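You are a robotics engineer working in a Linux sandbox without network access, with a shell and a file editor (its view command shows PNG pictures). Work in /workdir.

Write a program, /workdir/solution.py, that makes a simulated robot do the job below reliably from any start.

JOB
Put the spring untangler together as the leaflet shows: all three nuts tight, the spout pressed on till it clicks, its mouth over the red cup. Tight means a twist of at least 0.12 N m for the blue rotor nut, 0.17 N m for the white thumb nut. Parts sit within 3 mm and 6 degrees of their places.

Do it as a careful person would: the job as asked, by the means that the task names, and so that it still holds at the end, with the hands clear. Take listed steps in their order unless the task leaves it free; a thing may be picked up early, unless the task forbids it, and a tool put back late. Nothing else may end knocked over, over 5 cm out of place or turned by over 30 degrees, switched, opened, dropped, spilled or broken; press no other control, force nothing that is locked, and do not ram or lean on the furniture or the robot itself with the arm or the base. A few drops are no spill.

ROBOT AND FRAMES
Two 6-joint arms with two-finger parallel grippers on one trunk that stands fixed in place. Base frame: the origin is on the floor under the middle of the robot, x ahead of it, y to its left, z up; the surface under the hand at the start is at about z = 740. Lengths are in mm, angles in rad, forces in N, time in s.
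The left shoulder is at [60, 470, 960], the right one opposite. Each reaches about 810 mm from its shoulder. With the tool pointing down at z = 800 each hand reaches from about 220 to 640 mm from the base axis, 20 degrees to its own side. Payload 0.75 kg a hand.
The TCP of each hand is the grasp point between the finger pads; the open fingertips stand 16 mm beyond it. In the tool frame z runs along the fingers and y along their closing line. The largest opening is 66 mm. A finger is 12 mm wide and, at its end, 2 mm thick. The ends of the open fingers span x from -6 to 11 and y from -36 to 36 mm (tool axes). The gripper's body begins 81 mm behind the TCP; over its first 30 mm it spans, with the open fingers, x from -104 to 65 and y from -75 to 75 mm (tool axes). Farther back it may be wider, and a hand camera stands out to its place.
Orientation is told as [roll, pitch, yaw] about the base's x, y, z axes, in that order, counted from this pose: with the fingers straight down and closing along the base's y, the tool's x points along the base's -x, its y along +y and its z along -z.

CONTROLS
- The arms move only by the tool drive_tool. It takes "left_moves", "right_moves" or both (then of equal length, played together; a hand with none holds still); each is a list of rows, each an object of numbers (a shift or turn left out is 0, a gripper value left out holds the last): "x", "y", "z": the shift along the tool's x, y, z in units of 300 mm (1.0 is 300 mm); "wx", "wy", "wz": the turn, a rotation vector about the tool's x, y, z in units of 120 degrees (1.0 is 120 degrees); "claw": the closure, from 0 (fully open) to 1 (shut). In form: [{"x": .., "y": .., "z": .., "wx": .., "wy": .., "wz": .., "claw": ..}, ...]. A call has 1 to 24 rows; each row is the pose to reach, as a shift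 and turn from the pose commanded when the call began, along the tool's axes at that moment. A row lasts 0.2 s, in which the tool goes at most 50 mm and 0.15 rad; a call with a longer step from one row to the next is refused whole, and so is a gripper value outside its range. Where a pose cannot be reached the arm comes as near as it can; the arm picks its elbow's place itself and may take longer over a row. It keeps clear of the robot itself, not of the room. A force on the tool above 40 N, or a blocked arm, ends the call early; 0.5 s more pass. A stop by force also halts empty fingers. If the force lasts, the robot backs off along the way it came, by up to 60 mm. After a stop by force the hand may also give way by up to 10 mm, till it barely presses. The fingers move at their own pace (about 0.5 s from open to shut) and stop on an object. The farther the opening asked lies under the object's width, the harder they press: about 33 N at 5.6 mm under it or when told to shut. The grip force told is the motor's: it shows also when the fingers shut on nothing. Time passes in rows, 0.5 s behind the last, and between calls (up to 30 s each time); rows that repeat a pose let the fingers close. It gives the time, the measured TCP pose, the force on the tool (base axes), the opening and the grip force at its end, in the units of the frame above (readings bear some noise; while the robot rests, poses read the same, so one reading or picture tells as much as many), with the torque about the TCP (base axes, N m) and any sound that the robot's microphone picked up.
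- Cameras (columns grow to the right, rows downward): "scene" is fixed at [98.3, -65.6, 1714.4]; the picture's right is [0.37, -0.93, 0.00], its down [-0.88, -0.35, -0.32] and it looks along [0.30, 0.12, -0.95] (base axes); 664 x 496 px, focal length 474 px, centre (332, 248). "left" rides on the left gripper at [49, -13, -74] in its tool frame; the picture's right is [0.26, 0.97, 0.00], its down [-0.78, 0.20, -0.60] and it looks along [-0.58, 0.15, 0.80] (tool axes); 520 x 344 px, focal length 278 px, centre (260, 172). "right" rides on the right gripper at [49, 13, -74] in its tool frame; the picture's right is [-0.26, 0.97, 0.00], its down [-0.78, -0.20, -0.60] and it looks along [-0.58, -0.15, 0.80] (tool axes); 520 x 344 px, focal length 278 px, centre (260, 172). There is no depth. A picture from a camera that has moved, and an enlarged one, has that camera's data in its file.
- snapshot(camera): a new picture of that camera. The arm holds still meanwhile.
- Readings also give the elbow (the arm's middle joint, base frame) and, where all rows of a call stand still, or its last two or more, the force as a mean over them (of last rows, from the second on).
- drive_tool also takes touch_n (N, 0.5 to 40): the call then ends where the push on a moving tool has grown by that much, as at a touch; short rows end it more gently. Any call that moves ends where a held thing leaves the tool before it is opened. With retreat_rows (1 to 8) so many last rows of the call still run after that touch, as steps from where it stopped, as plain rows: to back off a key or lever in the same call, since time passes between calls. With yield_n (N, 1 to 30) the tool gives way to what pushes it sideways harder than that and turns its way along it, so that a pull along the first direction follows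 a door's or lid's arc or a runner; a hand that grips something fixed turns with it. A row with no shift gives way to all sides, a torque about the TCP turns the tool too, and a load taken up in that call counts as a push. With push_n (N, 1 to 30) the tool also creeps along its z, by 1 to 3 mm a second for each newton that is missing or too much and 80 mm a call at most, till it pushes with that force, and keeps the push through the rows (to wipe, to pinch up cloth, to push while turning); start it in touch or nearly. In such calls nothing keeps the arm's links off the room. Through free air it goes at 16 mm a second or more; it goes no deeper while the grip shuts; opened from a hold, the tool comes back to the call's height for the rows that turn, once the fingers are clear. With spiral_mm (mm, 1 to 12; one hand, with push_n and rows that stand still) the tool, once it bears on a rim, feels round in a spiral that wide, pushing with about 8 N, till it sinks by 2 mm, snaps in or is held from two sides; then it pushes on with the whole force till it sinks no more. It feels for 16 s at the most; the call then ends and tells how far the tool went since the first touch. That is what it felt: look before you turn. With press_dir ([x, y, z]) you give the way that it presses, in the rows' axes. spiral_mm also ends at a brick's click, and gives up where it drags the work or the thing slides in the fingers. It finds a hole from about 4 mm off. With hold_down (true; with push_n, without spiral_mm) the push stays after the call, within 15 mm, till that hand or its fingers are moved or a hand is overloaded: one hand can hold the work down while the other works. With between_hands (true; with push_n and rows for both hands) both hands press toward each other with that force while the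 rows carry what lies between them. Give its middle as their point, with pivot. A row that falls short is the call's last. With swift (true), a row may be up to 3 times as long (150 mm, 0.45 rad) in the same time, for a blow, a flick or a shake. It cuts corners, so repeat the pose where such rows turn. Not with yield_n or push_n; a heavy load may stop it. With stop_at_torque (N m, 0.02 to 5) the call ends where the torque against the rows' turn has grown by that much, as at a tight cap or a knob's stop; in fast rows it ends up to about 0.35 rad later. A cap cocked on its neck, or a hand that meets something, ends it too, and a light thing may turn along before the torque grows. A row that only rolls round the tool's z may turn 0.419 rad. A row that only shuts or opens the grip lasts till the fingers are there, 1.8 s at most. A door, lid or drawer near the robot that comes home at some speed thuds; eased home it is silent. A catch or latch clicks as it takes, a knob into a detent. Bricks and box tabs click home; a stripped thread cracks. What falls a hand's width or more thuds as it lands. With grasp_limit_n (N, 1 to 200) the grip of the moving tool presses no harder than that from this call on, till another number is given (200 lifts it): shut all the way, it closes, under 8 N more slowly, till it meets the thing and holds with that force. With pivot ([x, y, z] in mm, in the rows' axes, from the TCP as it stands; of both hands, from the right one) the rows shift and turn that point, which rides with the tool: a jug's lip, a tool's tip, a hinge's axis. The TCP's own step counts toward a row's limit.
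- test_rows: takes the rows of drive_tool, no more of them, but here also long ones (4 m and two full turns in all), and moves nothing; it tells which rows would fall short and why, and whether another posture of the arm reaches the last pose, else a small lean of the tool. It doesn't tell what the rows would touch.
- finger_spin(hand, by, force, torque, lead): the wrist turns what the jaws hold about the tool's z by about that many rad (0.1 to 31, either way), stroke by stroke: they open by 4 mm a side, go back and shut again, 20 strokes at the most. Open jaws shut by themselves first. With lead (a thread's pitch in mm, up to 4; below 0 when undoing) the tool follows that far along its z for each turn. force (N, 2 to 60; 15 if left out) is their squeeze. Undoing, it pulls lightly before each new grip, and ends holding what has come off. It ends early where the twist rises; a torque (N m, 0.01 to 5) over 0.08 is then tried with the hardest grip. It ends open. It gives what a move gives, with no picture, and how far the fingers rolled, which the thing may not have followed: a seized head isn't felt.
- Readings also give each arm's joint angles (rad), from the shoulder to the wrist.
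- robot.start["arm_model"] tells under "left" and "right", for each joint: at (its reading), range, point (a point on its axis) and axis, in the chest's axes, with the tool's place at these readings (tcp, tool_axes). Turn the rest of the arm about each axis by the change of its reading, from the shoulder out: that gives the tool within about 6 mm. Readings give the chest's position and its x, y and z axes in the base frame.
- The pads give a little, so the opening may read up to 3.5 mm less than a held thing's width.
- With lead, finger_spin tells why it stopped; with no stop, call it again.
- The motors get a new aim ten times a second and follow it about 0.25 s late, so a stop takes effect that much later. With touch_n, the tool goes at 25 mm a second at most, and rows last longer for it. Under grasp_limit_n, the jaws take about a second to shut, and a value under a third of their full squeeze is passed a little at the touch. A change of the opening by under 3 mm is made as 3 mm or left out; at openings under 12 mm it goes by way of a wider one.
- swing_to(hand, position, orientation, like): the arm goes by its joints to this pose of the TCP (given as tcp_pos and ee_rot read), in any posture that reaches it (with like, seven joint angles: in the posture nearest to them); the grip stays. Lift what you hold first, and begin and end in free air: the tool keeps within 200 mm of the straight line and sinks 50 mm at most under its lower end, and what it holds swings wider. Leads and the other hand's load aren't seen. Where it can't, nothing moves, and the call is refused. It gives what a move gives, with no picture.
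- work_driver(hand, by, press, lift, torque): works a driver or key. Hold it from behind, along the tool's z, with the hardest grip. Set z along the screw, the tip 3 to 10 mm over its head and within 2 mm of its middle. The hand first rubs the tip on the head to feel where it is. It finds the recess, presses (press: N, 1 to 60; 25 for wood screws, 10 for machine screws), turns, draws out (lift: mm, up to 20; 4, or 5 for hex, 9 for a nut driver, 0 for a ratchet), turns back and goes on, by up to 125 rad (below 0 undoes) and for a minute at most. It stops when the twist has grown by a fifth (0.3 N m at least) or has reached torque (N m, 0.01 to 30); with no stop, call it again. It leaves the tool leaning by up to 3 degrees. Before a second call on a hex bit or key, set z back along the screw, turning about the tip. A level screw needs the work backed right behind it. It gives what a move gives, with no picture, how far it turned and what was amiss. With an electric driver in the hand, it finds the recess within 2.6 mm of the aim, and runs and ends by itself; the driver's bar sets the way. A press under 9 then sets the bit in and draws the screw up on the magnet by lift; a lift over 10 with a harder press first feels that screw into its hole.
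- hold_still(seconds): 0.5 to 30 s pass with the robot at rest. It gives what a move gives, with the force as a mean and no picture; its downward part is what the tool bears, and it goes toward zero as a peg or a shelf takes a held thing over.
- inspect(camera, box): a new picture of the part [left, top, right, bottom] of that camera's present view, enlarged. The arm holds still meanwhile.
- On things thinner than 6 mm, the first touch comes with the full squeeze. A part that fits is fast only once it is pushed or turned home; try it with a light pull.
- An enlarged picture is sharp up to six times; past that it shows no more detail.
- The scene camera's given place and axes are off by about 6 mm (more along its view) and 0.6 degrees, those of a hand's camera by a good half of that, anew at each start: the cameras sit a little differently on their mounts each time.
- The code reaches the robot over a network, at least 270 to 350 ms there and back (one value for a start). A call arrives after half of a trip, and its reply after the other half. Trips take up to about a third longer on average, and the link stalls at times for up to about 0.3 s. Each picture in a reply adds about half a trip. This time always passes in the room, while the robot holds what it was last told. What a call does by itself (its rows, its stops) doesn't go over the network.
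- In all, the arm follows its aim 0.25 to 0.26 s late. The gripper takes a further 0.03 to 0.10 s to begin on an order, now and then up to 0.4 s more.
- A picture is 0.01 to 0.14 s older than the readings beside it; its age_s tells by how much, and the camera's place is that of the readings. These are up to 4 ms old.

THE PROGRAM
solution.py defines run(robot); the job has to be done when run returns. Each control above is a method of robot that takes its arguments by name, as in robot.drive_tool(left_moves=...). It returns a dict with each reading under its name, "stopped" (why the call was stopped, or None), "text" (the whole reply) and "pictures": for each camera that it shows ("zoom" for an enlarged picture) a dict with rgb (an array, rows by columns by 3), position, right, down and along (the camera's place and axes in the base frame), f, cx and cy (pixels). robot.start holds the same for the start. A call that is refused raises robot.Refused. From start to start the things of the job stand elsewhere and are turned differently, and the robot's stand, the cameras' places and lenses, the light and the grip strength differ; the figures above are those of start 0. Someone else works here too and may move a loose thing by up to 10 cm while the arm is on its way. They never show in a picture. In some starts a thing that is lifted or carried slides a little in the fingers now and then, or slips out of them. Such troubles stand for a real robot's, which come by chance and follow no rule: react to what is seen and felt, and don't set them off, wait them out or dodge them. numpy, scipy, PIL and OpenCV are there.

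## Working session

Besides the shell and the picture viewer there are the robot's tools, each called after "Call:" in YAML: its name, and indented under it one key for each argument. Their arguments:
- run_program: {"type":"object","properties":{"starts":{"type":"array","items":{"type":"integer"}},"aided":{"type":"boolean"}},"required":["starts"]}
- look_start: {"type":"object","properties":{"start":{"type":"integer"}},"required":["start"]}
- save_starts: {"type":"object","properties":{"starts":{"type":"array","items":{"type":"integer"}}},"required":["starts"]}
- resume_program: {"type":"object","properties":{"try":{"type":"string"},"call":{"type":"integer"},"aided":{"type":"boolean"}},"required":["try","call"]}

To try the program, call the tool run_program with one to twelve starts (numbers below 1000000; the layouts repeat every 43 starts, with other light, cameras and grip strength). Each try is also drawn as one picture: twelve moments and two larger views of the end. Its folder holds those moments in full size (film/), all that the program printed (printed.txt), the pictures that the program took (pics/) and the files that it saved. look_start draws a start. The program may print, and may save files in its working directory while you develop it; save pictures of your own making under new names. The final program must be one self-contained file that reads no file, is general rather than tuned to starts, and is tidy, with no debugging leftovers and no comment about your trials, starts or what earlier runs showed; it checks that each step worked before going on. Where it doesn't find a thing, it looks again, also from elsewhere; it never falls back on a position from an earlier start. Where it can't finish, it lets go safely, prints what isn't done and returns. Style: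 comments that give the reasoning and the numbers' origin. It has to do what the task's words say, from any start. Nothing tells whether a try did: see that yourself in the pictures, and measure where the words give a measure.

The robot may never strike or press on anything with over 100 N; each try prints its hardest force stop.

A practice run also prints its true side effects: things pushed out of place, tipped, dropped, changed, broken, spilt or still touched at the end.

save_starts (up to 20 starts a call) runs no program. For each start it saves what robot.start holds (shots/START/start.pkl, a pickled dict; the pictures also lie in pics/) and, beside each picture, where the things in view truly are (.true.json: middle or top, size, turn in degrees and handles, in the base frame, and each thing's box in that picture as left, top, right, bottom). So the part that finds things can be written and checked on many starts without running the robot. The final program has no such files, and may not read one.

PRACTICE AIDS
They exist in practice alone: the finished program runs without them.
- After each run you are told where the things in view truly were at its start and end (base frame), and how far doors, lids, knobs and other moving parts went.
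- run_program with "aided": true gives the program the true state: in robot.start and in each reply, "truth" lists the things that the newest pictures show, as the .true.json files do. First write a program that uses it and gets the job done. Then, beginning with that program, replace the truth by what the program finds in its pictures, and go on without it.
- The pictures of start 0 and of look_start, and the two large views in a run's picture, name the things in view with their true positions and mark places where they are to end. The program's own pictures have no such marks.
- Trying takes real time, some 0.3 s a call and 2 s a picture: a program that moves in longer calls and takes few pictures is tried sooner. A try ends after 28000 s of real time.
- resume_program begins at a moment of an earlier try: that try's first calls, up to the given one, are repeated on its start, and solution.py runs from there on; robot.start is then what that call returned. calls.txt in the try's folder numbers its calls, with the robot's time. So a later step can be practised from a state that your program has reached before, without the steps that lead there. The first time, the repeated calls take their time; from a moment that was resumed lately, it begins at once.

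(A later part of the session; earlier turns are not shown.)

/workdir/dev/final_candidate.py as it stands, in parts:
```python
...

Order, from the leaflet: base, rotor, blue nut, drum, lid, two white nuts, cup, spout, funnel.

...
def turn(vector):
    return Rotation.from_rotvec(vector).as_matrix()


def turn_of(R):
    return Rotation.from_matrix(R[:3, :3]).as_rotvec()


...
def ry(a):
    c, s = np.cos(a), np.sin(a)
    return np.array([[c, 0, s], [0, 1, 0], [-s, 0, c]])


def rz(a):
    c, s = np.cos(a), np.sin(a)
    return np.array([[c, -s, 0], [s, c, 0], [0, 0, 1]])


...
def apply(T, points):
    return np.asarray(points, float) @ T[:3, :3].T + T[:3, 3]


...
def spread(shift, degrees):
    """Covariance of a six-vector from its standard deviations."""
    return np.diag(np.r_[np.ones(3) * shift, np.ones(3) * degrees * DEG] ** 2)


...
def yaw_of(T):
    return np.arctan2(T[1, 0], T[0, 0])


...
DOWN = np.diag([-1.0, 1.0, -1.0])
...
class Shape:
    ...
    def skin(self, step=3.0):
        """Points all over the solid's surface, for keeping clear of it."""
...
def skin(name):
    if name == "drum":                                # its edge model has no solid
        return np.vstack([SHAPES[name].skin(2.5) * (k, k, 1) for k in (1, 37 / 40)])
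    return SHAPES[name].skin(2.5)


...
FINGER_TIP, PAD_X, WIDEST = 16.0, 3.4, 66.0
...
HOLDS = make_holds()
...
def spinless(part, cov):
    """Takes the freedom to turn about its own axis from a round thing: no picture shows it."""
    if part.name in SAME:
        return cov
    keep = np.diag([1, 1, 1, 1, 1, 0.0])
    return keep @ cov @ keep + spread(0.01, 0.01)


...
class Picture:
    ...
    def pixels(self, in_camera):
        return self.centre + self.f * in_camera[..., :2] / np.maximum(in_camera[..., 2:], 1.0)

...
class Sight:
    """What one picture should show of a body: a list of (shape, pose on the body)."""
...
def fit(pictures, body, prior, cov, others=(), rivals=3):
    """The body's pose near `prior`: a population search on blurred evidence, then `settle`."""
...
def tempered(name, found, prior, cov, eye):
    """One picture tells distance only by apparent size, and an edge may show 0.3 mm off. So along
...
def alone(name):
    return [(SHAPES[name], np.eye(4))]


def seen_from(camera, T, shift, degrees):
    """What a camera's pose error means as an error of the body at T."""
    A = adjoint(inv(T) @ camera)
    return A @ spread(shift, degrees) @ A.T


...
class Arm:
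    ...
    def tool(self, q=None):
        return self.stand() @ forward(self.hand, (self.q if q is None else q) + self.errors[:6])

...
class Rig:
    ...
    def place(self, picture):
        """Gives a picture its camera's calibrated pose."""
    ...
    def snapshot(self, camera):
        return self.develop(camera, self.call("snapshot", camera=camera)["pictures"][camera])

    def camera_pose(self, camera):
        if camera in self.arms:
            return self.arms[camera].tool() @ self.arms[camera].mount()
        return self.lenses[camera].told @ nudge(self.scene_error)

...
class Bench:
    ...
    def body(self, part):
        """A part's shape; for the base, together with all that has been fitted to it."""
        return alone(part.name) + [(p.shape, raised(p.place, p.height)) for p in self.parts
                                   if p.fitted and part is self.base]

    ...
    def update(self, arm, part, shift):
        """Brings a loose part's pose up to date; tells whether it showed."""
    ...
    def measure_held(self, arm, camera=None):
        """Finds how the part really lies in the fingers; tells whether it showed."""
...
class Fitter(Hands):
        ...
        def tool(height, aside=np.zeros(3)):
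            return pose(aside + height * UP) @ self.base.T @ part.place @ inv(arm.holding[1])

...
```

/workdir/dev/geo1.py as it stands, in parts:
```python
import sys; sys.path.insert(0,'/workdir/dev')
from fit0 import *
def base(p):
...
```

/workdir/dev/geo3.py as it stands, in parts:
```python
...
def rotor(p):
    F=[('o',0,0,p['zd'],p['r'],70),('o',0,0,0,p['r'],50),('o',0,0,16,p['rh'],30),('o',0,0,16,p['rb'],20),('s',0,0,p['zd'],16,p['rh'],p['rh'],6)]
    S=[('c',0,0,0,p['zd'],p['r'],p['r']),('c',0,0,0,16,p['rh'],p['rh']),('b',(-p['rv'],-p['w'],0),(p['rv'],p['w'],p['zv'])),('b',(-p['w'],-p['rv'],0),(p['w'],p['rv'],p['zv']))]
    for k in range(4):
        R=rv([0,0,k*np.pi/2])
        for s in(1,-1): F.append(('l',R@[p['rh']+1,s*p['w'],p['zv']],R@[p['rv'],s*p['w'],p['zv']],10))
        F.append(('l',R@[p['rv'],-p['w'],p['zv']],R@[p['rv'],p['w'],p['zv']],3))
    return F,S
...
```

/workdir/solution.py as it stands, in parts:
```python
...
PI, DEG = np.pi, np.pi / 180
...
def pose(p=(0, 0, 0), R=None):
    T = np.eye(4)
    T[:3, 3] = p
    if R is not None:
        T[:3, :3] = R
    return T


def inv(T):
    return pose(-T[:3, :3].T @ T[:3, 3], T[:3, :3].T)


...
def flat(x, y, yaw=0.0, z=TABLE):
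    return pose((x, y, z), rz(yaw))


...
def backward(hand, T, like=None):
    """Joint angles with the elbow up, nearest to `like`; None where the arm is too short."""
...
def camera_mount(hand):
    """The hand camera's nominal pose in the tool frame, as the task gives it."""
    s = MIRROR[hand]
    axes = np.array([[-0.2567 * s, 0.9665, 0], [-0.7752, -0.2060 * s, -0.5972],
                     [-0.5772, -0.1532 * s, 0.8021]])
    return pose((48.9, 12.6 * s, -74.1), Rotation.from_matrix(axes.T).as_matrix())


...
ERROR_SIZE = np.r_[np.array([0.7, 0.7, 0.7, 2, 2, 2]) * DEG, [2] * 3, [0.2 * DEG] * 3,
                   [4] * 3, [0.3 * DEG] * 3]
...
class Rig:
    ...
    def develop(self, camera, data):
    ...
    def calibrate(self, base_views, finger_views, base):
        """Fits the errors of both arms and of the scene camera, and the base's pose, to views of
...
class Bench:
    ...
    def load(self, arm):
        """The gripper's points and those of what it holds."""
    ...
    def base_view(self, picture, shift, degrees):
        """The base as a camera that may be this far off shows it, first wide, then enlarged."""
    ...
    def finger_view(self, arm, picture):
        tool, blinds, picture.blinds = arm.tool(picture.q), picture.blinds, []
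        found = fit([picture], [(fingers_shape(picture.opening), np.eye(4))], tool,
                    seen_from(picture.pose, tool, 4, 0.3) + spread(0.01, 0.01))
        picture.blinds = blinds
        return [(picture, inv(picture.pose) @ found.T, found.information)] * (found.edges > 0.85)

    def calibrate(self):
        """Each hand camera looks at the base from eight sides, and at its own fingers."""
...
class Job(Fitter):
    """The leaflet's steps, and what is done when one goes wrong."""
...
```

```bash
cd /workdir && cat > dev/replay325.py <<'E'
import sys, glob, json, pickle; sys.path.insert(0,'/workdir')
from solution import *
from PIL import Image
np.set_printoptions(suppress=True, precision=2, linewidth=200)
D='runs/058_start325/pics/'
class Rb: start=pickle.load(open('shots/325/start.pkl','rb'))
def data(n):
    f=glob.glob(D+'%03d_*.png'%n)[0]; d=json.load(open(f[:-4]+'.json')); d['rgb']=np.array(Image.open(f).convert('RGB')); return d
def pic(job,cam,n,opening=66):
    d=data(n)
    if cam!='scene':
        arm=job.arms[cam]; told=pose(d['position'],Rotation.from_matrix(np.array([d['right'],d['down'],d['along']]).T).as_matrix())
        arm.q=backward(cam,told@inv(camera_mount(cam))); arm.opening=opening
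    return job.rig.develop(cam,d)
def calibrated():
    job=Job(Rb); B=flat(499,-6,118*DEG)@pose((-34,0,0)); job.base.T=B
    bv,fv=[],[]
    for cam,ns in (('scene',[18]),('left',[25,30,35,40,45,52,57,62]),('right',[71,77,82,87,92,97,103,108])):
        for k,n in enumerate(ns):
            p=pic(job,cam,n,(66,48)[k%2])
            job.rig.close_up=lambda c,pts,m:pic(job,cam,n+1,(66,48)[k%2])
            if cam!='scene': fv+=job.finger_view(job.arms[cam],p)
            bv+=job.base_view(p,*((6,.6) if cam=='scene' else (8,2.5)))
    job.base.T,m=job.rig.calibrate(bv,fv,B); print(len(bv),len(fv),m, job.base.T[:3,3], B[:3,3])
    print(job.arms['right'].errors/ERROR_SIZE)
    return job
if __name__=='__main__':
    job=calibrated()
    pickle.dump((job.arms['left'].errors,job.arms['right'].errors,job.rig.scene_error,job.base.T),open('/tmp/cal325.pkl','wb'))
E
time python3 dev/replay325.py
```

```text
17 15 [0.64 1.11 0.95 4.86 1.02 1.23 2.24 1.54 1.99 2.12 1.09 3.25 1.76 1.99 2.44 1.69 1.52 0.38 0.43 0.34 0.43 0.57 0.42 0.41 0.43 0.43 0.74 0.78 0.5  0.68 1.14 0.41] [517.16 -35.4  740.02] [514.96 -36.02 740.  ]
[-1.86  0.31 -0.6   1.94  0.29  1.23  0.69 -0.59 -0.09  0.91 -0.13 -0.53  1.15  0.35  0.19 -0.44 -0.39 -0.07]
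real	0m9.258s
user	0m8.995s
sys	0m0.324s
```

```bash
cd /workdir && cat > /tmp/r2.py <<'E'
import sys; sys.path.insert(0,'/workdir/dev')
from replay325 import *
job=Job(Rb); job.arms['left'].errors,job.arms['right'].errors,job.rig.scene_error,_=pickle.load(open('/tmp/cal325.pkl','rb'))
arm=job.arms['right']; rotor,nut=job.parts[:2]
job.base.T=flat(350,-77.4,99*DEG); rotor.fitted=True; rotor.place=rotor.place@pose(R=rz(29*DEG))
ims=[]
def draw(p,body,T,others=(),tag=''):
    im=cv2.resize(p.rgb,None,fx=1.5,fy=1.5).copy()
    for u in ((Sight(p,body,T,others).uv+.5)*1.5-.5).round().astype(int): im[u[1]:u[1]+2,u[0]:u[0]+2]=(255,0,255)
    cv2.putText(im,tag,(4,20),0,.6,(255,255,0),2); ims.append(im[...,::-1])
for n in (365,366,381,387,406,411):
    p=pic(job,'right',n,66 if n<370 or n>400 else 3)
    f=fit([p],alone('base') if n<400 else job.body(job.base),job.base.T,spread([3,3,.2],[.1,.1,2]))
    print(n,'base',f.T[:3,3],yaw_of(f.T)/DEG,'e%.2f n%d'%(f.edges,f.count))
nut.hold=HOLDS['blue nut'][0]; H=inv(nut.hold.G)
for n in (429,433,435,466,467,512,553,610,653,805,838,947,1187):
    p=pic(job,'right',n,21.9); T=arm.tool()@H; pads=arm.tool()@pose((PAD_X,0,10))
    cov=spinless(nut,seen_from(pads,T,(1.2,.5,1.2),(2,3,2)))
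    f=fit([p],alone('blue nut'),T,cov); f.T=tempered('blue nut',f.T and f if 0 else f,T,cov,p.pose[:3,3])
    H=inv(arm.tool())@f.T
    print(n,'nut',f.T[:3,3],'axis',f.T[:3,2]/DEG,'H',H[:3,3],H[:3,2]/DEG,'tool axis',arm.tool()[:3,2]/DEG,'e%.2f n%d'%(f.edges,f.count))
    if n in (429,435,466): draw(p,alone('blue nut'),f.T,tag=str(n))
    if n==435: H435=H
for n in (432,436,468):
    p=pic(job,'right',n,21.9); oth=[(nut.shape,arm.tool()@H435)]
    f=fit([p],job.body(job.base),job.base.T,spread([1,1,.2],[.1,.1,.7]),oth)
    print(n,'base',f.T[:3,3],yaw_of(f.T)/DEG,'e%.2f n%d'%(f.edges,f.count)); draw(p,job.body(job.base),f.T,oth,str(n))
cv2.imwrite('/tmp/a.png',np.vstack([np.hstack(ims[k:k+2]) for k in (0,2,4)]))
E
python3 /tmp/r2.py
```

```text
365 base [349.79 -76.07 740.08] 98.38758612695912 e0.73 n662
366 base [349.91 -76.12 740.09] 98.41746488350286 e0.74 n651
381 base [350.  -77.4 740. ] 99.0 e0.00 n0
387 base [349.55 -76.08 739.92] 98.46370733744762 e0.44 n218
406 base [349.72 -76.47 739.93] 98.70516522212452 e0.53 n328
411 base [349.64 -76.03 739.94] 98.47558113962987 e0.63 n577
429 nut [ 328.12 -175.09  778.01] axis [ 1.36  1.39 57.26] H [ 1.28 -0.28 20.34] [ -2.21   0.68 -57.25] tool axis [  0.22   0.3  -57.29] e0.52 n97
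433 nut [349.   -80.96 864.39] axis [-0.66  0.78 57.29] H [ 1.36 -0.18 20.35] [ -2.44   0.51 -57.24] tool axis [  3.14  -0.57 -57.21] e0.55 n97
435 nut [353.67 -77.8  851.3 ] axis [-1.87  1.35 57.25] H [ 1.38 -0.12 20.31] [ -2.44   0.37 -57.24] tool axis [  4.33  -1.28 -57.12] e0.60 n97
466 nut [354.69 -78.11 852.15] axis [-1.28  1.64 57.26] H [ 1.5  -0.16 20.17] [ -3.19   0.42 -57.21] tool axis [  4.5   -1.62 -57.1 ] e0.61 n97
467 nut [354.48 -78.08 852.46] axis [-0.76  1.6  57.27] H [ 1.72 -0.19 20.05] [ -3.73   0.46 -57.17] tool axis [  4.51  -1.61 -57.1 ] e0.66 n97
512 nut [353.43 -76.33 852.98] axis [-0.19 -0.35 57.29] H [ 1.57 -0.12 19.9 ] [ -4.02   0.23 -57.15] tool axis [  4.21   0.08 -57.14] e0.58 n97
553 nut [353.34 -76.38 850.59] axis [-1.06  0.17 57.29] H [ 1.48 -0.1  19.82] [ -4.14   0.13 -57.15] tool axis [  5.18  -0.57 -57.06] e0.57 n97
610 nut [353.84 -76.7  853.49] axis [-2.14  0.97 57.25] H [ 1.37 -0.18 19.63] [ -4.54   0.05 -57.12] tool axis [  6.34  -2.68 -56.88] e0.57 n97
653 nut [353.59 -77.57 852.72] axis [-2.48  0.54 57.24] H [ 1.29 -0.15 19.53] [ -5.18  -0.03 -57.06] tool axis [  7.23  -2.56 -56.78] e0.56 n96
805 nut [352.6  -77.2  853.27] axis [-0.19  0.29 57.29] H [-0.98  0.23 19.07] [ -2.55   0.3  -57.24] tool axis [  2.75  -0.3  -57.23] e0.57 n98
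838 nut [352.28 -77.26 854.33] axis [-0.93  0.5  57.29] H [-1.1   0.14 19.17] [ -2.8    0.5  -57.22] tool axis [  3.77  -0.34 -57.17] e0.57 n98
947 nut [353.35 -75.41 851.68] axis [-2.33  1.6  57.23] H [-0.99  0.09 19.28] [ -4.     0.44 -57.15] tool axis [  6.34  -1.7  -56.92] e0.68 n98
1187 nut [351.44 -75.02 855.58] axis [ 0.77  0.64 57.29] H [ 0.81  0.06 20.37] [ -3.36   1.18 -57.19] tool axis [  2.71   0.11 -57.23] e0.54 n97
432 base [349.67 -75.96 740.03] 98.78054932153213 e0.78 n302
436 base [350.02 -75.89 740.02] 98.7081803469462 e0.79 n288
468 base [349.85 -76.1  740.01] 98.70451734985907 e0.77 n289
```

View /tmp/a.png

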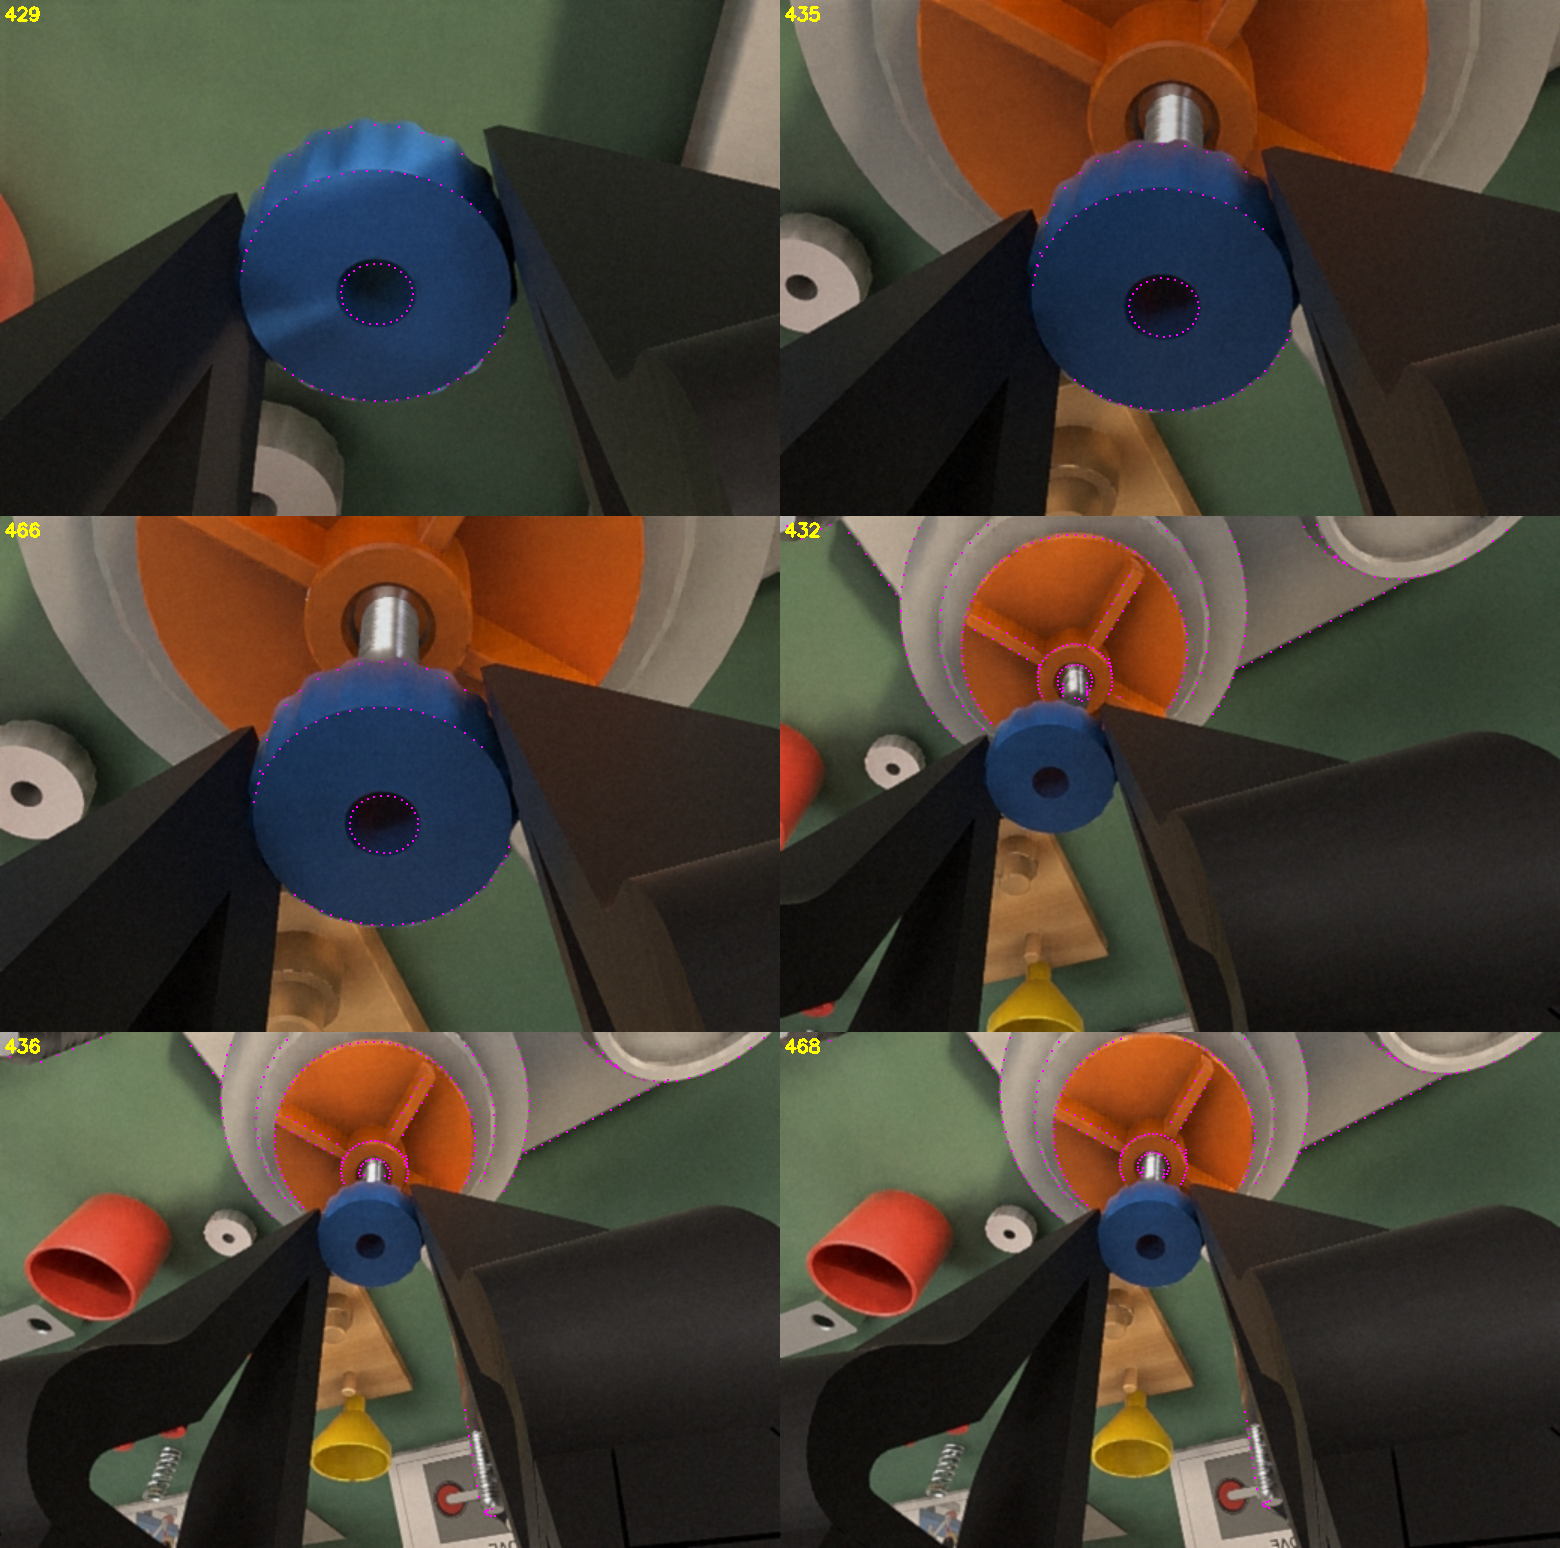

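```bash
cd /workdir && cat > /tmp/r3.py <<'E'
import sys; sys.path.insert(0,'/workdir/dev')
from replay325 import *
job=Job(Rb); job.arms['left'].errors,job.arms['right'].errors,job.rig.scene_error,_=pickle.load(open('/tmp/cal325.pkl','rb'))
arm=job.arms['right']; rotor,nut=job.parts[:2]
lens=job.rig.lenses['right']
def box(points,margin):
    seen=apply(inv(job.rig.camera_pose('right')),points); uv=lens.pixels(seen[seen[:,2]>20])
    room=margin*lens.f/np.median(seen[:,2].clip(20))
    low,high=np.maximum(uv.min(0)-room,0),np.minimum(uv.max(0)+room,lens.size)
    half=lens.size/2*np.clip(((high-low)/lens.size).max(),1/6,1); middle=np.clip((low+high)/2,half,lens.size-half)
    return np.r_[middle,half[0]*2]
def real(n):
    d=data(n); k=d['f']/lens.f; return np.r_[260-(d['cx']-260)/k,172-(d['cy']-172)/k,520/k]
H=pose((1.3,-.2,20.3),DOWN)
for n in (429,433,435,466,467,512,553,608,610,653,677,703,755,799,803,805,838,876,902,944,946,947,985,1030,1067,1113,1148,1152,1182,1185,1187,1202):
    p=pic(job,'right',n,21.9); print(n,real(n),box(apply(arm.tool()@H,skin('blue nut')[::20]),11.6))
B=flat(349.8,-76,98.7*DEG)
for n in (411,432,802,943,1184,1236):
    p=pic(job,'right',n,21.9); print(n,'base',real(n),box(apply(B,skin('base')[::20]),3),box(apply(pose((4,0,0))@B,skin('base')[::20]),3))
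E
python3 /tmp/r3.py
```

```text
429 [250.49 134.   197.03] [246.31 128.84 188.91]
433 [249.98 130.48 198.05] [246.31 128.84 188.91]
435 [249.01 129.98 204.04] [246.31 128.84 188.91]
466 [248.99 130.   206.01] [246.31 128.84 188.91]
467 [249.01 129.97 284.23] [246.31 128.84 188.91]
512 [249.48 130.51 201.08] [246.31 128.84 188.91]
553 [250.5  130.51 204.09] [246.31 128.84 188.91]
608 [250.51 131.   203.03] [246.31 128.84 188.91]
610 [248.5  131.5  204.09] [246.31 128.84 188.91]
653 [249.99 131.5  204.09] [246.31 128.84 188.91]
677 [249.99 131.5  204.09] [246.31 128.84 188.91]
703 [249.48 131.99 205.6 ] [246.31 128.84 188.91]
755 [249.48 131.99 205.6 ] [246.31 128.84 188.91]
799 [252.   141.49 198.05] [246.31 128.84 188.91]
803 [253.01 137.98 196.55] [246.31 128.84 188.91]
805 [252.99 137.49 198.05] [246.31 128.84 188.91]
838 [253.   137.5  200.03] [246.31 128.84 188.91]
876 [253.   138.   200.03] [246.31 128.84 188.91]
902 [252.5  137.51 201.08] [246.31 128.84 188.91]
944 [252.99 137.99 202.58] [246.31 128.84 188.91]
946 [252.5  137.51 201.08] [246.31 128.84 188.91]
947 [252.49 137.98 279.02] [246.31 128.84 188.91]
985 [252.5  138.01 197.03] [246.31 128.84 188.91]
1030 [252.99 137.99 198.03] [246.31 128.84 188.91]
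1067 [252.52 138.   199.56] [246.31 128.84 188.91]
1113 [252.   138.48 198.05] [246.31 128.84 188.91]
1148 [244.99 126.   196.55] [246.31 128.84 188.91]
1152 [246.02 123.49 196.01] [246.31 128.84 188.91]
1182 [247.5  131.51 189.02] [246.31 128.84 188.91]
1185 [248.52 128.5  188.97] [246.31 128.84 188.91]
1187 [248.99 128.5  188.97] [246.31 128.84 188.91]
1202 [248.51 128.49 189.02] [246.31 128.84 188.91]
411 base [194.25 128.52 388.5 ] [194.58 128.72 389.15] [188.86 124.94 377.72]
432 base [310.97 138.23 418.05] [309.2  139.45 421.6 ] [313.84 136.38 412.31]
802 base [294.97 148.8  450.06] [292.66 150.39 454.67] [302.11 144.14 435.78]
943 base [299.02 146.16 442.08] [300.6  145.14 438.8 ] [297.16 147.41 445.67]
1184 base [303.47 143.18 433.07] [300.79 145.01 438.41] [308.55 139.88 422.9 ]
1236 base [305.97 115.79 350.02] [305.21 115.57 349.41] [306.66 114.06 344.84]
```

```bash
cd /workdir && cat > /tmp/r4.py <<'E'
import sys; sys.path.insert(0,'/workdir/dev')
from replay325 import *
job=Job(Rb); job.arms['left'].errors,job.arms['right'].errors,job.rig.scene_error,_=pickle.load(open('/tmp/cal325.pkl','rb'))
arm=job.arms['right']; rotor,nut=job.parts[:2]
job.base.T=flat(349.8,-76,98.7*DEG); rotor.fitted=True
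ims=[]
def draw(p,body,T,others=(),tag=''):
    im=cv2.resize(p.rgb,None,fx=1.5,fy=1.5).copy()
    for u in ((Sight(p,body,T,others).uv+.5)*1.5-.5).round().astype(int): im[u[1]:u[1]+2,u[0]:u[0]+2]=(255,0,255)
    cv2.putText(im,tag,(4,20),0,.6,(255,255,0),2); ims.append(im[...,::-1])
ps={n:pic(job,'right',n,21.9) for n in (429,433,435,466,512,553)}
for spin in np.arange(0,360,37):
  for dz in (0,-1.5):
    H=pose((1-dz*.6,0,20+dz),DOWN@rz(spin*DEG)); out=[]
    for n,p in ps.items():
        tool=arm.tool(p.q); T=tool@H; pads=tool@pose((PAD_X,0,10))
        cov=spinless(nut,seen_from(pads,T,(1.2,.5,1.2),(2,3,2)))
        f=fit([p],alone('blue nut'),T,cov); raw=inv(tool)@f.T; f.T=tempered('blue nut',f,T,cov,p.pose[:3,3])
        if f.edges>.45: H=inv(tool)@f.T
        out.append('%4.1f %4.1f(%4.1f) %4.1f e%.2f'%(H[0,3],H[2,3],raw[2,3],H[0,2]/DEG,f.edges))
    print(spin,dz,' | '.join(out))
E
python3 /tmp/r4.py
```

```text
0 0  1.8 19.7(19.0) -2.7 e0.56 |  1.7 19.9(19.8) -2.7 e0.54 |  1.6 19.9(19.8) -2.7 e0.60 |  1.7 19.8(19.7) -3.2 e0.59 |  1.7 19.7(19.5) -4.2 e0.58 |  1.6 19.6(19.5) -4.4 e0.57
0 -1.5  2.4 18.7(18.9) -3.5 e0.52 |  2.3 18.9(19.5) -3.1 e0.56 |  2.2 19.0(19.5) -3.1 e0.59 |  2.2 19.0(19.4) -3.5 e0.60 |  2.1 19.0(19.2) -4.5 e0.56 |  2.1 19.0(19.2) -4.7 e0.56
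37 0  1.4 20.0(20.2) -2.0 e0.54 |  1.7 20.1(19.6) -3.1 e0.56 |  1.7 20.0(19.6) -3.1 e0.57 |  1.9 19.8(19.2) -4.0 e0.58 |  2.0 19.6(18.9) -5.0 e0.59 |  2.0 19.4(18.7) -5.4 e0.63
37 -1.5  2.5 18.6(18.8) -3.3 e0.56 |  2.5 18.9(19.0) -3.8 e0.57 |  2.4 18.9(19.0) -3.7 e0.58 |  2.5 18.9(18.8) -4.3 e0.61 |  2.5 18.7(18.6) -5.3 e0.61 |  2.4 18.7(18.5) -5.5 e0.63
74 0  1.4 20.0(20.1) -2.1 e0.55 |  1.5 20.1(19.9) -2.5 e0.55 |  1.6 20.1(19.7) -2.9 e0.60 |  1.7 19.9(19.5) -3.6 e0.59 |  1.7 19.7(19.5) -4.2 e0.59 |  1.7 19.7(19.3) -4.7 e0.58
74 -1.5  2.4 18.6(19.0) -3.3 e0.52 |  2.3 19.0(19.3) -3.3 e0.56 |  2.2 19.1(19.4) -3.2 e0.61 |  2.2 19.0(19.2) -3.8 e0.61 |  2.2 19.0(19.1) -4.6 e0.58 |  2.1 18.9(19.0) -4.9 e0.60
111 0  1.7 19.8(19.4) -2.7 e0.52 |  1.6 20.0(19.9) -2.6 e0.57 |  1.6 20.0(19.9) -2.6 e0.61 |  1.6 19.9(19.7) -3.2 e0.59 |  1.7 19.8(19.5) -4.2 e0.58 |  1.5 19.7(19.7) -4.1 e0.58
111 -1.5  2.3 18.8(19.1) -3.3 e0.53 |  2.2 19.0(19.5) -2.9 e0.58 |  2.1 19.1(19.5) -2.9 e0.61 |  2.1 19.1(19.5) -3.4 e0.58 |  2.1 19.1(19.4) -4.2 e0.58 |  2.0 19.1(19.3) -4.7 e0.56
148 0  1.9 19.7(18.9) -3.1 e0.58 |  1.8 19.9(19.5) -3.1 e0.55 |  1.8 19.8(19.5) -3.2 e0.59 |  1.9 19.7(19.5) -3.6 e0.58 |  1.9 19.5(19.1) -4.7 e0.56 |  2.0 19.4(18.8) -5.3 e0.61
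148 -1.5  2.5 18.6(18.9) -3.5 e0.55 |  2.3 18.9(19.2) -3.4 e0.58 |  2.4 19.0(19.1) -3.6 e0.60 |  2.3 18.9(19.1) -4.0 e0.61 |  2.4 18.9(18.7) -5.1 e0.59 |  2.4 18.8(18.6) -5.4 e0.63
185 0  1.4 20.0(20.1) -2.0 e0.52 |  1.6 20.1(19.8) -2.8 e0.55 |  1.7 20.0(19.6) -3.0 e0.60 |  1.8 19.9(19.4) -3.8 e0.59 |  1.9 19.7(19.1) -4.7 e0.58 |  1.9 19.5(19.1) -5.0 e0.59
185 -1.5  2.1 18.8(19.0) -2.5 e0.53 |  2.6 18.7(18.6) -4.0 e0.51 |  2.4 18.9(19.1) -3.5 e0.60 |  2.4 18.9(19.0) -4.1 e0.60 |  2.3 18.8(18.9) -4.8 e0.60 |  2.3 18.8(18.7) -5.2 e0.61
222 0  1.5 20.0(19.9) -2.2 e0.53 |  1.6 20.1(19.9) -2.6 e0.57 |  1.5 20.0(20.0) -2.5 e0.62 |  1.6 19.9(19.7) -3.3 e0.59 |  1.6 19.8(19.6) -4.1 e0.59 |  1.5 19.7(19.7) -4.1 e0.58
222 -1.5  2.4 18.7(19.1) -3.3 e0.53 |  2.2 19.0(19.5) -2.9 e0.58 |  2.1 19.1(19.6) -2.8 e0.60 |  2.1 19.1(19.5) -3.4 e0.58 |  2.1 19.1(19.3) -4.4 e0.58 |  2.0 19.1(19.1) -4.8 e0.59
259 0  1.5 20.0(20.0) -2.3 e0.54 |  1.6 20.0(19.8) -2.7 e0.56 |  1.5 20.0(20.0) -2.5 e0.60 |  1.6 20.0(19.9) -3.0 e0.59 |  1.6 19.8(19.7) -3.9 e0.56 |  1.6 19.8(19.6) -4.3 e0.57
259 -1.5  2.4 18.6(18.9) -3.4 e0.53 |  2.3 18.9(19.4) -3.2 e0.55 |  2.2 19.0(19.4) -3.1 e0.59 |  2.1 19.1(19.5) -3.5 e0.59 |  2.2 19.0(19.0) -4.7 e0.55 |  2.2 19.0(18.9) -5.1 e0.61
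296 0  1.4 20.0(20.1) -2.1 e0.53 |  2.0 19.8(18.8) -3.4 e0.54 |  1.8 19.9(19.5) -3.2 e0.58 |  2.0 19.7(19.1) -4.0 e0.58 |  2.0 19.5(19.0) -4.9 e0.59 |  2.0 19.4(18.8) -5.3 e0.63
296 -1.5  2.0 18.8(18.9) -2.4 e0.53 |  2.4 18.9(19.0) -3.7 e0.56 |  2.4 18.9(19.0) -3.7 e0.61 |  2.5 18.9(18.8) -4.4 e0.60 |  2.5 18.8(18.6) -5.2 e0.60 |  2.4 18.7(18.6) -5.4 e0.63
333 0  1.4 20.0(20.0) -2.2 e0.54 |  1.5 20.1(19.9) -2.6 e0.58 |  1.6 20.1(19.8) -2.8 e0.61 |  1.7 19.9(19.7) -3.4 e0.59 |  1.7 19.8(19.4) -4.4 e0.61 |  1.6 19.7(19.6) -4.3 e0.59
333 -1.5  2.3 18.7(19.2) -3.0 e0.54 |  2.2 19.0(19.5) -3.0 e0.58 |  2.1 19.1(19.5) -3.0 e0.61 |  2.2 19.1(19.4) -3.6 e0.59 |  2.1 19.0(19.1) -4.6 e0.58 |  2.0 19.0(19.3) -4.6 e0.58
```

```bash
cd /workdir && cat > /tmp/r5.py <<'E'
import sys; sys.path.insert(0,'/workdir/dev')
from replay325 import *
job=Job(Rb); job.arms['left'].errors,job.arms['right'].errors,job.rig.scene_error,_=pickle.load(open('/tmp/cal325.pkl','rb'))
arm=job.arms['right']; rotor,nut=job.parts[:2]
job.base.T=flat(349.8,-76,98.7*DEG); rotor.fitted=True
lens=job.rig.lenses['right']
def box(points,margin):
    seen=apply(inv(job.rig.camera_pose('right')),points); uv=lens.pixels(seen[seen[:,2]>20])
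    room=margin*lens.f/np.median(seen[:,2].clip(20))
    low,high=np.maximum(uv.min(0)-room,0),np.minimum(uv.max(0)+room,lens.size)
    half=lens.size/2*np.clip(((high-low)/lens.size).max(),1/6,1); middle=np.clip((low+high)/2,half,lens.size-half)
    return np.r_[middle,half[0]*2]
# on-table pictures first
nut.T=flat(330,-174)
for n,sh in ((419,4.0),(423,1.0)):
    job.rig.close_up=lambda c,pts,m:pic(job,'right',n,66 if n==419 else 36)
    pic(job,'right',n); print(n,job.update(arm,nut,sh),nut.T[:3,3],nut.T[:3,2]/DEG)
p=pic(job,'right',429,21.9)
for spin in range(0,360,15):
    print(spin,box(apply(arm.tool()@pose((0,0,20),DOWN@rz(spin*DEG)),skin('blue nut')[::20]),11.6), box(apply(arm.tool()@pose((1.5,0,20),ry(4*DEG)@DOWN@rz(spin*DEG)),skin('blue nut')[::20]),11.6))
E
python3 /tmp/r5.py
```

```text
419 True [ 329.19 -173.74  740.  ] [ 0.   0.  57.3]
423 True [ 329.13 -173.58  740.  ] [ 0.   0.  57.3]
0 [247.94 132.31 187.51] [247.35 129.81 187.09]
15 [248.06 130.57 187.3 ] [247.5  127.82 186.37]
30 [249.17 130.84 191.15] [248.62 128.06 189.4 ]
45 [249.35 131.37 187.61] [248.44 128.75 186.24]
60 [248.64 135.22 186.78] [247.78 133.09 186.87]
75 [247.9  139.72 183.23] [247.1  137.55 182.87]
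90 [246.72 140.87 187.95] [245.72 139.35 185.09]
105 [247.54 140.04 191.59] [246.58 138.19 189.2 ]
120 [247.18 138.74 191.21] [246.47 136.63 189.48]
135 [246.46 137.88 194.64] [245.8  136.12 193.61]
150 [245.2  138.42 194.55] [244.52 136.64 193.21]
165 [245.28 139.32 189.26] [244.7  137.52 187.63]
180 [247.14 136.75 190.41] [246.55 134.42 191.09]
195 [247.32 135.82 198.05] [246.78 133.68 198.36]
210 [247.15 136.65 204.44] [246.57 134.45 204.02]
225 [245.9  137.76 204.52] [245.07 135.5  203.96]
240 [247.7  139.05 198.26] [246.92 136.79 197.99]
255 [249.51 141.69 191.66] [248.8  139.42 190.94]
270 [249.22 141.56 191.53] [248.25 139.83 189.06]
285 [248.22 141.34 192.61] [247.25 139.68 190.49]
300 [248.36 140.64 192.88] [247.44 138.18 192.71]
315 [249.78 137.28 196.85] [249.06 134.9  196.28]
330 [251.02 134.09 195.44] [250.39 131.82 195.7 ]
345 [249.01 133.04 194.81] [248.38 130.49 193.86]
```

```bash
cd /workdir && sed -n '1,13p' /tmp/r5.py > /tmp/r6.py && cat >> /tmp/r6.py <<'E'
rng=np.random.default_rng(1); nut.hold=HOLDS['blue nut'][0]
ps={n:pic(job,'right',n,21.9) for n in (429,433,435,466,467,512)}
for k in range(14):
    H=pose((0.4,0,19.4)+rng.normal(size=3)*(.4,.1,.4),turn(rng.normal(size=3)*.6*DEG)@DOWN@rz(328*DEG)); arm.holding=nut,H; out=[]
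    for n in (429,433,435,466,512):
        arm.q=ps[n].q; b=box(apply(arm.tool()@arm.holding[1],skin('blue nut')[::20]),11.6); cnt=[]
        job.rig.close_up=lambda c,pts,m:(cnt.append(1),ps[n])[1]
        ok=job.measure_held(arm); H=arm.holding[1]
        out.append('b%.0f -> %4.1f %4.1f %4.1f %s%d'%(b[2],H[0,3],H[2,3],H[0,2]/DEG,'+' if ok else '-',len(cnt)))
    print(' | '.join(out))
E
python3 /tmp/r6.py
```

```text
b197 ->  1.5 19.9 -2.2 +1 | b197 ->  1.7 20.0 -2.9 +1 | b197 ->  1.8 19.9 -3.2 +1 | b197 ->  1.8 19.8 -3.6 +1 | b197 ->  1.9 19.6 -4.8 +1
b197 ->  1.5 19.9 -2.4 +1 | b197 ->  1.7 20.0 -3.1 +1 | b197 ->  1.8 19.9 -3.2 +1 | b197 ->  1.9 19.7 -3.9 +1 | b197 ->  2.0 19.6 -5.0 +1
b197 ->  2.0 19.6 -3.1 +1 | b198 ->  1.8 19.7 -2.8 +1 | b197 ->  1.8 19.8 -2.9 +1 | b197 ->  1.8 19.7 -3.4 +1 | b197 ->  1.8 19.6 -4.4 +1
b197 ->  1.5 19.9 -2.3 +1 | b197 ->  1.7 20.0 -3.1 +1 | b196 ->  1.8 19.9 -3.3 +1 | b197 ->  1.9 19.8 -4.0 +1 | b197 ->  2.0 19.6 -5.0 +1
b196 ->  1.7 20.0 -3.0 +1 | b197 ->  1.6 20.2 -3.0 +1 | b196 ->  1.6 20.1 -2.8 +1 | b196 ->  1.7 19.9 -3.5 +1 | b197 ->  1.8 19.8 -4.6 +1
b198 ->  1.9 19.4 -2.7 +1 | b198 ->  2.0 19.5 -3.3 +1 | b198 ->  2.1 19.5 -3.6 +1 | b198 ->  2.1 19.4 -4.0 +1 | b198 ->  2.2 19.2 -5.0 +1
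b197 ->  1.5 19.9 -2.4 +1 | b196 ->  1.6 20.1 -2.7 +1 | b196 ->  1.6 20.0 -2.7 +1 | b197 ->  1.6 19.9 -3.3 +1 | b196 ->  1.7 19.8 -4.2 +1
b197 ->  1.9 19.6 -3.2 +1 | b197 ->  1.7 19.8 -2.8 +1 | b197 ->  1.7 19.8 -2.9 +1 | b197 ->  1.8 19.7 -3.3 +1 | b197 ->  1.7 19.6 -4.2 +1
b197 ->  1.5 19.9 -2.4 +1 | b197 ->  1.7 19.9 -2.7 +1 | b197 ->  1.7 19.9 -2.8 +1 | b197 ->  1.7 19.8 -3.3 +1 | b197 ->  1.7 19.7 -4.0 +1
b198 ->  1.5 20.0 -2.4 +1 | b197 ->  1.6 20.0 -2.7 +1 | b197 ->  1.6 20.0 -2.8 +1 | b197 ->  1.7 19.9 -3.3 +1 | b197 ->  1.7 19.8 -4.1 +1
b198 ->  2.0 19.4 -3.1 +1 | b198 ->  1.8 19.6 -2.8 +1 | b197 ->  1.8 19.7 -2.9 +1 | b197 ->  1.8 19.6 -3.4 +1 | b197 ->  1.8 19.5 -4.3 +1
b198 ->  2.0 19.3 -3.1 +1 | b198 ->  2.0 19.5 -3.1 +1 | b198 ->  2.0 19.5 -3.3 +1 | b198 ->  2.0 19.4 -3.5 +1 | b198 ->  2.1 19.3 -4.9 +1
b197 ->  1.5 19.9 -2.4 +1 | b196 ->  1.6 20.0 -2.8 +1 | b197 ->  1.6 20.0 -2.7 +1 | b197 ->  1.7 19.9 -3.2 +1 | b197 ->  1.7 19.7 -4.1 +1
b197 ->  1.5 20.0 -2.4 +1 | b196 ->  1.6 20.1 -2.7 +1 | b196 ->  1.6 20.0 -2.6 +1 | b196 ->  1.6 19.9 -3.2 +1 | b196 ->  1.6 19.8 -4.1 +1
```

```bash
cd /workdir && cat > solution.py <<'E'
def run(robot):
    s = robot.start
    print({k: s[k] for k in s if k.startswith("right") and "allow" not in k})
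    r = robot.snapshot(camera="right")
    print([(t["name"], t["centre"], t["tilt"]) for t in r["truth"] if "blue rotor" in t["name"]])
E
```

```text
(no output)
```

Call:
resume_program:
  try: "058_start325"
  call: 421
  aided: true

```text
start 325: the program ran to its end; ended at 688 s after 1 calls; force stops 0; side effects: unt rotor nut is still touched; picture: runs/064_start325/film.png
truly, at the start (base frame, mm): untangler base middle [499.0, -6.0, 823.0], turned 118.0 degrees; orange rotor middle [331.0, 79.0, 748.0], turned -85.0 degrees; clear drum middle [516.0, 177.0, 775.0], turned -64.0 degrees; black drum lid middle [373.0, 174.0, 751.0], turned -91.0 degrees; red catch cup middle [370.0, -241.0, 764.0], turned 12.0 degrees; yellow funnel middle [553.0, -183.0, 778.0], turned 22.0 degrees; blue rotor nut middle [328.0, -175.0, 747.0], turned 44.0 degrees; white thumb nut middle [308.0, 1.0, 747.0], turned 83.0 degrees; white thumb nut middle [286.0, -276.0, 747.0], turned -92.0 degrees; grey outlet spout middle [299.0, -106.0, 749.0], turned 114.0 degrees; steel lever middle [330.0, -393.0, 754.0], turned -180.0 degrees; ram bar middle [400.0, -390.0, 747.0], turned -90.0 degrees; brass thumb nut middle [463.0, -333.0, 747.0], turned -90.0 degrees; brass thumb nut middle [463.0, -393.0, 747.0], turned -90.0 degrees; red spacer middle [523.0, -335.0, 750.0], turned -90.0 degrees; peg board middle [496.0, -184.0, 759.0], turned -92.0 degrees
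truly, at the end (base frame, mm): untangler base middle [343.0, -44.0, 823.0], turned 99.0 degrees; orange rotor middle [348.0, -78.0, 829.0], turned 128.0 degrees; clear drum middle [516.0, 177.0, 775.0], turned -64.0 degrees; black drum lid middle [373.0, 174.0, 751.0], turned -91.0 degrees; red catch cup middle [370.0, -241.0, 764.0], turned 12.0 degrees; yellow funnel middle [553.0, -183.0, 778.0], turned 22.0 degrees; blue rotor nut middle [351.0, -80.0, 858.0], turned -8.0 degrees; white thumb nut middle [389.0, -182.0, 747.0], turned -67.0 degrees; white thumb nut middle [286.0, -276.0, 747.0], turned -92.0 degrees; grey outlet spout middle [284.0, 177.0, 749.0], turned -74.0 degrees; peg board middle [496.0, -184.0, 759.0], turned -92.0 degrees; brass thumb nut middle [463.0, -333.0, 747.0], turned -90.0 degrees; red spacer middle [523.0, -335.0, 750.0], turned -90.0 degrees; ram bar middle [400.0, -390.0, 747.0], turned -90.0 degrees; steel lever middle [330.0, -393.0, 754.0], turned -180.0 degrees; brass thumb nut middle [463.0, -393.0, 747.0], turned -90.0 degrees
{'right_tcp_pos': [354.0, -76.1, 870.1], 'right_ee_rot': [-0.054, -0.127, -0.025], 'right_contact_force': [4.4, 5.4, -3.4], 'right_ft_torque': [0.25, -0.05, 0.01], 'right_opening': 21.9, 'right_finger_force': 33.1, 'right_joint angles': [0.984, 0.557, 0.0, 1.407, -0.148, 1.159, 1.07], 'right_elbow': [175.9, -296.1, 1182.9]}
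[('blue rotor nut', [351.0, -80.0, 858.0], 3)]
```

Call:
resume_program:
  try: "058_start325"
  call: 415
  aided: true

```text
start 325: the program ran to its end; ended at 682 s after 1 calls; force stops 0; side effects: unt rotor nut is still touched; picture: runs/065_start325/film.png
truly, at the start (base frame, mm): untangler base middle [499.0, -6.0, 823.0], turned 118.0 degrees; orange rotor middle [331.0, 79.0, 748.0], turned -85.0 degrees; clear drum middle [516.0, 177.0, 775.0], turned -64.0 degrees; black drum lid middle [373.0, 174.0, 751.0], turned -91.0 degrees; red catch cup middle [370.0, -241.0, 764.0], turned 12.0 degrees; yellow funnel middle [553.0, -183.0, 778.0], turned 22.0 degrees; blue rotor nut middle [328.0, -175.0, 747.0], turned 44.0 degrees; white thumb nut middle [308.0, 1.0, 747.0], turned 83.0 degrees; white thumb nut middle [286.0, -276.0, 747.0], turned -92.0 degrees; grey outlet spout middle [299.0, -106.0, 749.0], turned 114.0 degrees; steel lever middle [330.0, -393.0, 754.0], turned -180.0 degrees; ram bar middle [400.0, -390.0, 747.0], turned -90.0 degrees; brass thumb nut middle [463.0, -333.0, 747.0], turned -90.0 degrees; brass thumb nut middle [463.0, -393.0, 747.0], turned -90.0 degrees; red spacer middle [523.0, -335.0, 750.0], turned -90.0 degrees; peg board middle [496.0, -184.0, 759.0], turned -92.0 degrees
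truly, at the end (base frame, mm): untangler base middle [343.0, -44.0, 823.0], turned 99.0 degrees; orange rotor middle [348.0, -78.0, 829.0], turned 128.0 degrees; clear drum middle [516.0, 177.0, 775.0], turned -64.0 degrees; black drum lid middle [373.0, 174.0, 751.0], turned -91.0 degrees; red catch cup middle [370.0, -241.0, 764.0], turned 12.0 degrees; yellow funnel middle [553.0, -183.0, 778.0], turned 22.0 degrees; blue rotor nut middle [352.0, -81.0, 857.0], turned -8.0 degrees; white thumb nut middle [389.0, -182.0, 747.0], turned -67.0 degrees; white thumb nut middle [286.0, -276.0, 747.0], turned -92.0 degrees; grey outlet spout middle [284.0, 177.0, 749.0], turned -74.0 degrees; peg board middle [496.0, -184.0, 759.0], turned -92.0 degrees; brass thumb nut middle [463.0, -333.0, 747.0], turned -90.0 degrees; red spacer middle [523.0, -335.0, 750.0], turned -90.0 degrees; ram bar middle [400.0, -390.0, 747.0], turned -90.0 degrees; steel lever middle [330.0, -393.0, 754.0], turned -180.0 degrees; brass thumb nut middle [463.0, -393.0, 747.0], turned -90.0 degrees
{'right_tcp_pos': [354.5, -77.0, 869.4], 'right_ee_rot': [-0.063, -0.131, -0.023], 'right_contact_force': [-1.8, -3.7, 8.8], 'right_ft_torque': [-0.18, 0.21, -0.04], 'right_opening': 21.9, 'right_finger_force': 33.1, 'right_joint angles': [0.986, 0.562, 0.0, 1.403, -0.157, 1.166, 1.073], 'right_elbow': [175.9, -295.1, 1181.9]}
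[('blue rotor nut', [352.0, -81.0, 857.0], 4)]
```

Call:
resume_program:
  try: "058_start325"
  call: 405
  aided: true

```text
start 325: the program ran to its end; ended at 670 s after 1 calls; force stops 0; side effects: unt rotor nut is still touched; picture: runs/066_start325/film.png
truly, at the start (base frame, mm): untangler base middle [499.0, -6.0, 823.0], turned 118.0 degrees; orange rotor middle [331.0, 79.0, 748.0], turned -85.0 degrees; clear drum middle [516.0, 177.0, 775.0], turned -64.0 degrees; black drum lid middle [373.0, 174.0, 751.0], turned -91.0 degrees; red catch cup middle [370.0, -241.0, 764.0], turned 12.0 degrees; yellow funnel middle [553.0, -183.0, 778.0], turned 22.0 degrees; blue rotor nut middle [328.0, -175.0, 747.0], turned 44.0 degrees; white thumb nut middle [308.0, 1.0, 747.0], turned 83.0 degrees; white thumb nut middle [286.0, -276.0, 747.0], turned -92.0 degrees; grey outlet spout middle [299.0, -106.0, 749.0], turned 114.0 degrees; steel lever middle [330.0, -393.0, 754.0], turned -180.0 degrees; ram bar middle [400.0, -390.0, 747.0], turned -90.0 degrees; brass thumb nut middle [463.0, -333.0, 747.0], turned -90.0 degrees; brass thumb nut middle [463.0, -393.0, 747.0], turned -90.0 degrees; red spacer middle [523.0, -335.0, 750.0], turned -90.0 degrees; peg board middle [496.0, -184.0, 759.0], turned -92.0 degrees
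truly, at the end (base frame, mm): untangler base middle [343.0, -44.0, 823.0], turned 99.0 degrees; orange rotor middle [348.0, -78.0, 829.0], turned 128.0 degrees; clear drum middle [516.0, 177.0, 775.0], turned -64.0 degrees; black drum lid middle [373.0, 174.0, 751.0], turned -91.0 degrees; red catch cup middle [370.0, -241.0, 764.0], turned 12.0 degrees; yellow funnel middle [553.0, -183.0, 778.0], turned 22.0 degrees; blue rotor nut middle [352.0, -77.0, 857.0], turned -8.0 degrees; white thumb nut middle [389.0, -182.0, 747.0], turned -67.0 degrees; white thumb nut middle [286.0, -276.0, 747.0], turned -92.0 degrees; grey outlet spout middle [284.0, 177.0, 749.0], turned -74.0 degrees; peg board middle [496.0, -184.0, 759.0], turned -92.0 degrees; brass thumb nut middle [463.0, -333.0, 747.0], turned -90.0 degrees; red spacer middle [523.0, -335.0, 750.0], turned -90.0 degrees; ram bar middle [400.0, -390.0, 747.0], turned -90.0 degrees; steel lever middle [330.0, -393.0, 754.0], turned -180.0 degrees; brass thumb nut middle [463.0, -393.0, 747.0], turned -90.0 degrees
{'right_tcp_pos': [354.7, -73.9, 869.6], 'right_ee_rot': [-0.047, -0.145, -0.028], 'right_contact_force': [-1.8, -3.4, 3.3], 'right_ft_torque': [0.23, 0.01, 0.01], 'right_opening': 21.9, 'right_finger_force': 33.1, 'right_joint angles': [0.991, 0.557, 0.0, 1.41, -0.162, 1.145, 1.086], 'right_elbow': [174.9, -295.1, 1182.9]}
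[('blue rotor nut', [352.0, -77.0, 857.0], 4)]
```

```bash
cd /workdir && cp dev/final_candidate.py solution.py && cat > /tmp/r7.py <<'E'
import sys; sys.path.insert(0,'/workdir/dev')
from replay325 import *
def told(d): return pose(d['position'],Rotation.from_matrix(np.array([d['right'],d['down'],d['along']]).T).as_matrix())@inv(camera_mount('right'))
def show(tag,d,at,rot):
    T=told(d); R=Rotation.from_euler('xyz',rot).as_matrix()@DOWN
    print(tag,T[:3,3]-at,turn_of(T[:3,:3]@R.T)/DEG, backward('right',T))
s=Rb.start; show('start',s['pictures']['right'],s['right_tcp_pos'],s['right_ee_rot'])
show('466',data(466),[354.8,-75.8,872.3],[-0.05,-0.136,-0.026])
for run,at,rot in (('060',[354.8,-75.8,872.3],[-0.05,-0.136,-0.026]),('064',[354.0,-76.1,870.1],[-0.054,-0.127,-0.025]),('066',[354.7,-73.9,869.6],[-0.047,-0.145,-0.028])):
    for f in sorted(glob.glob(f'runs/{run}_start325/pics/*right.json')): show(f,json.load(open(f)),at,rot)
E
python3 /tmp/r7.py
```

```text
start [-0.98  0.7  -0.25] [-0.07  0.   -0.04] [ 0.55 -0.04  1.5  -0.    1.7   0.54]
466 [-0.81  0.01  0.12] [-0.09 -0.06 -0.08] [ 0.99  0.55  1.41 -0.16  1.16  1.08]
runs/060_start325/pics/480_right.json [-0.8   0.15  0.02] [-0.07 -0.06 -0.07] [ 0.99  0.55  1.41 -0.16  1.16  1.08]
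runs/064_start325/pics/473_right.json [-1.08 -0.13 -0.03] [-0.11  0.04  0.02] [ 0.99  0.56  1.41 -0.15  1.16  1.07]
runs/066_start325/pics/455_right.json [-0.86  0.28 -0.13] [-0.08  0.07 -0.01] [ 0.99  0.56  1.41 -0.16  1.14  1.09]
```

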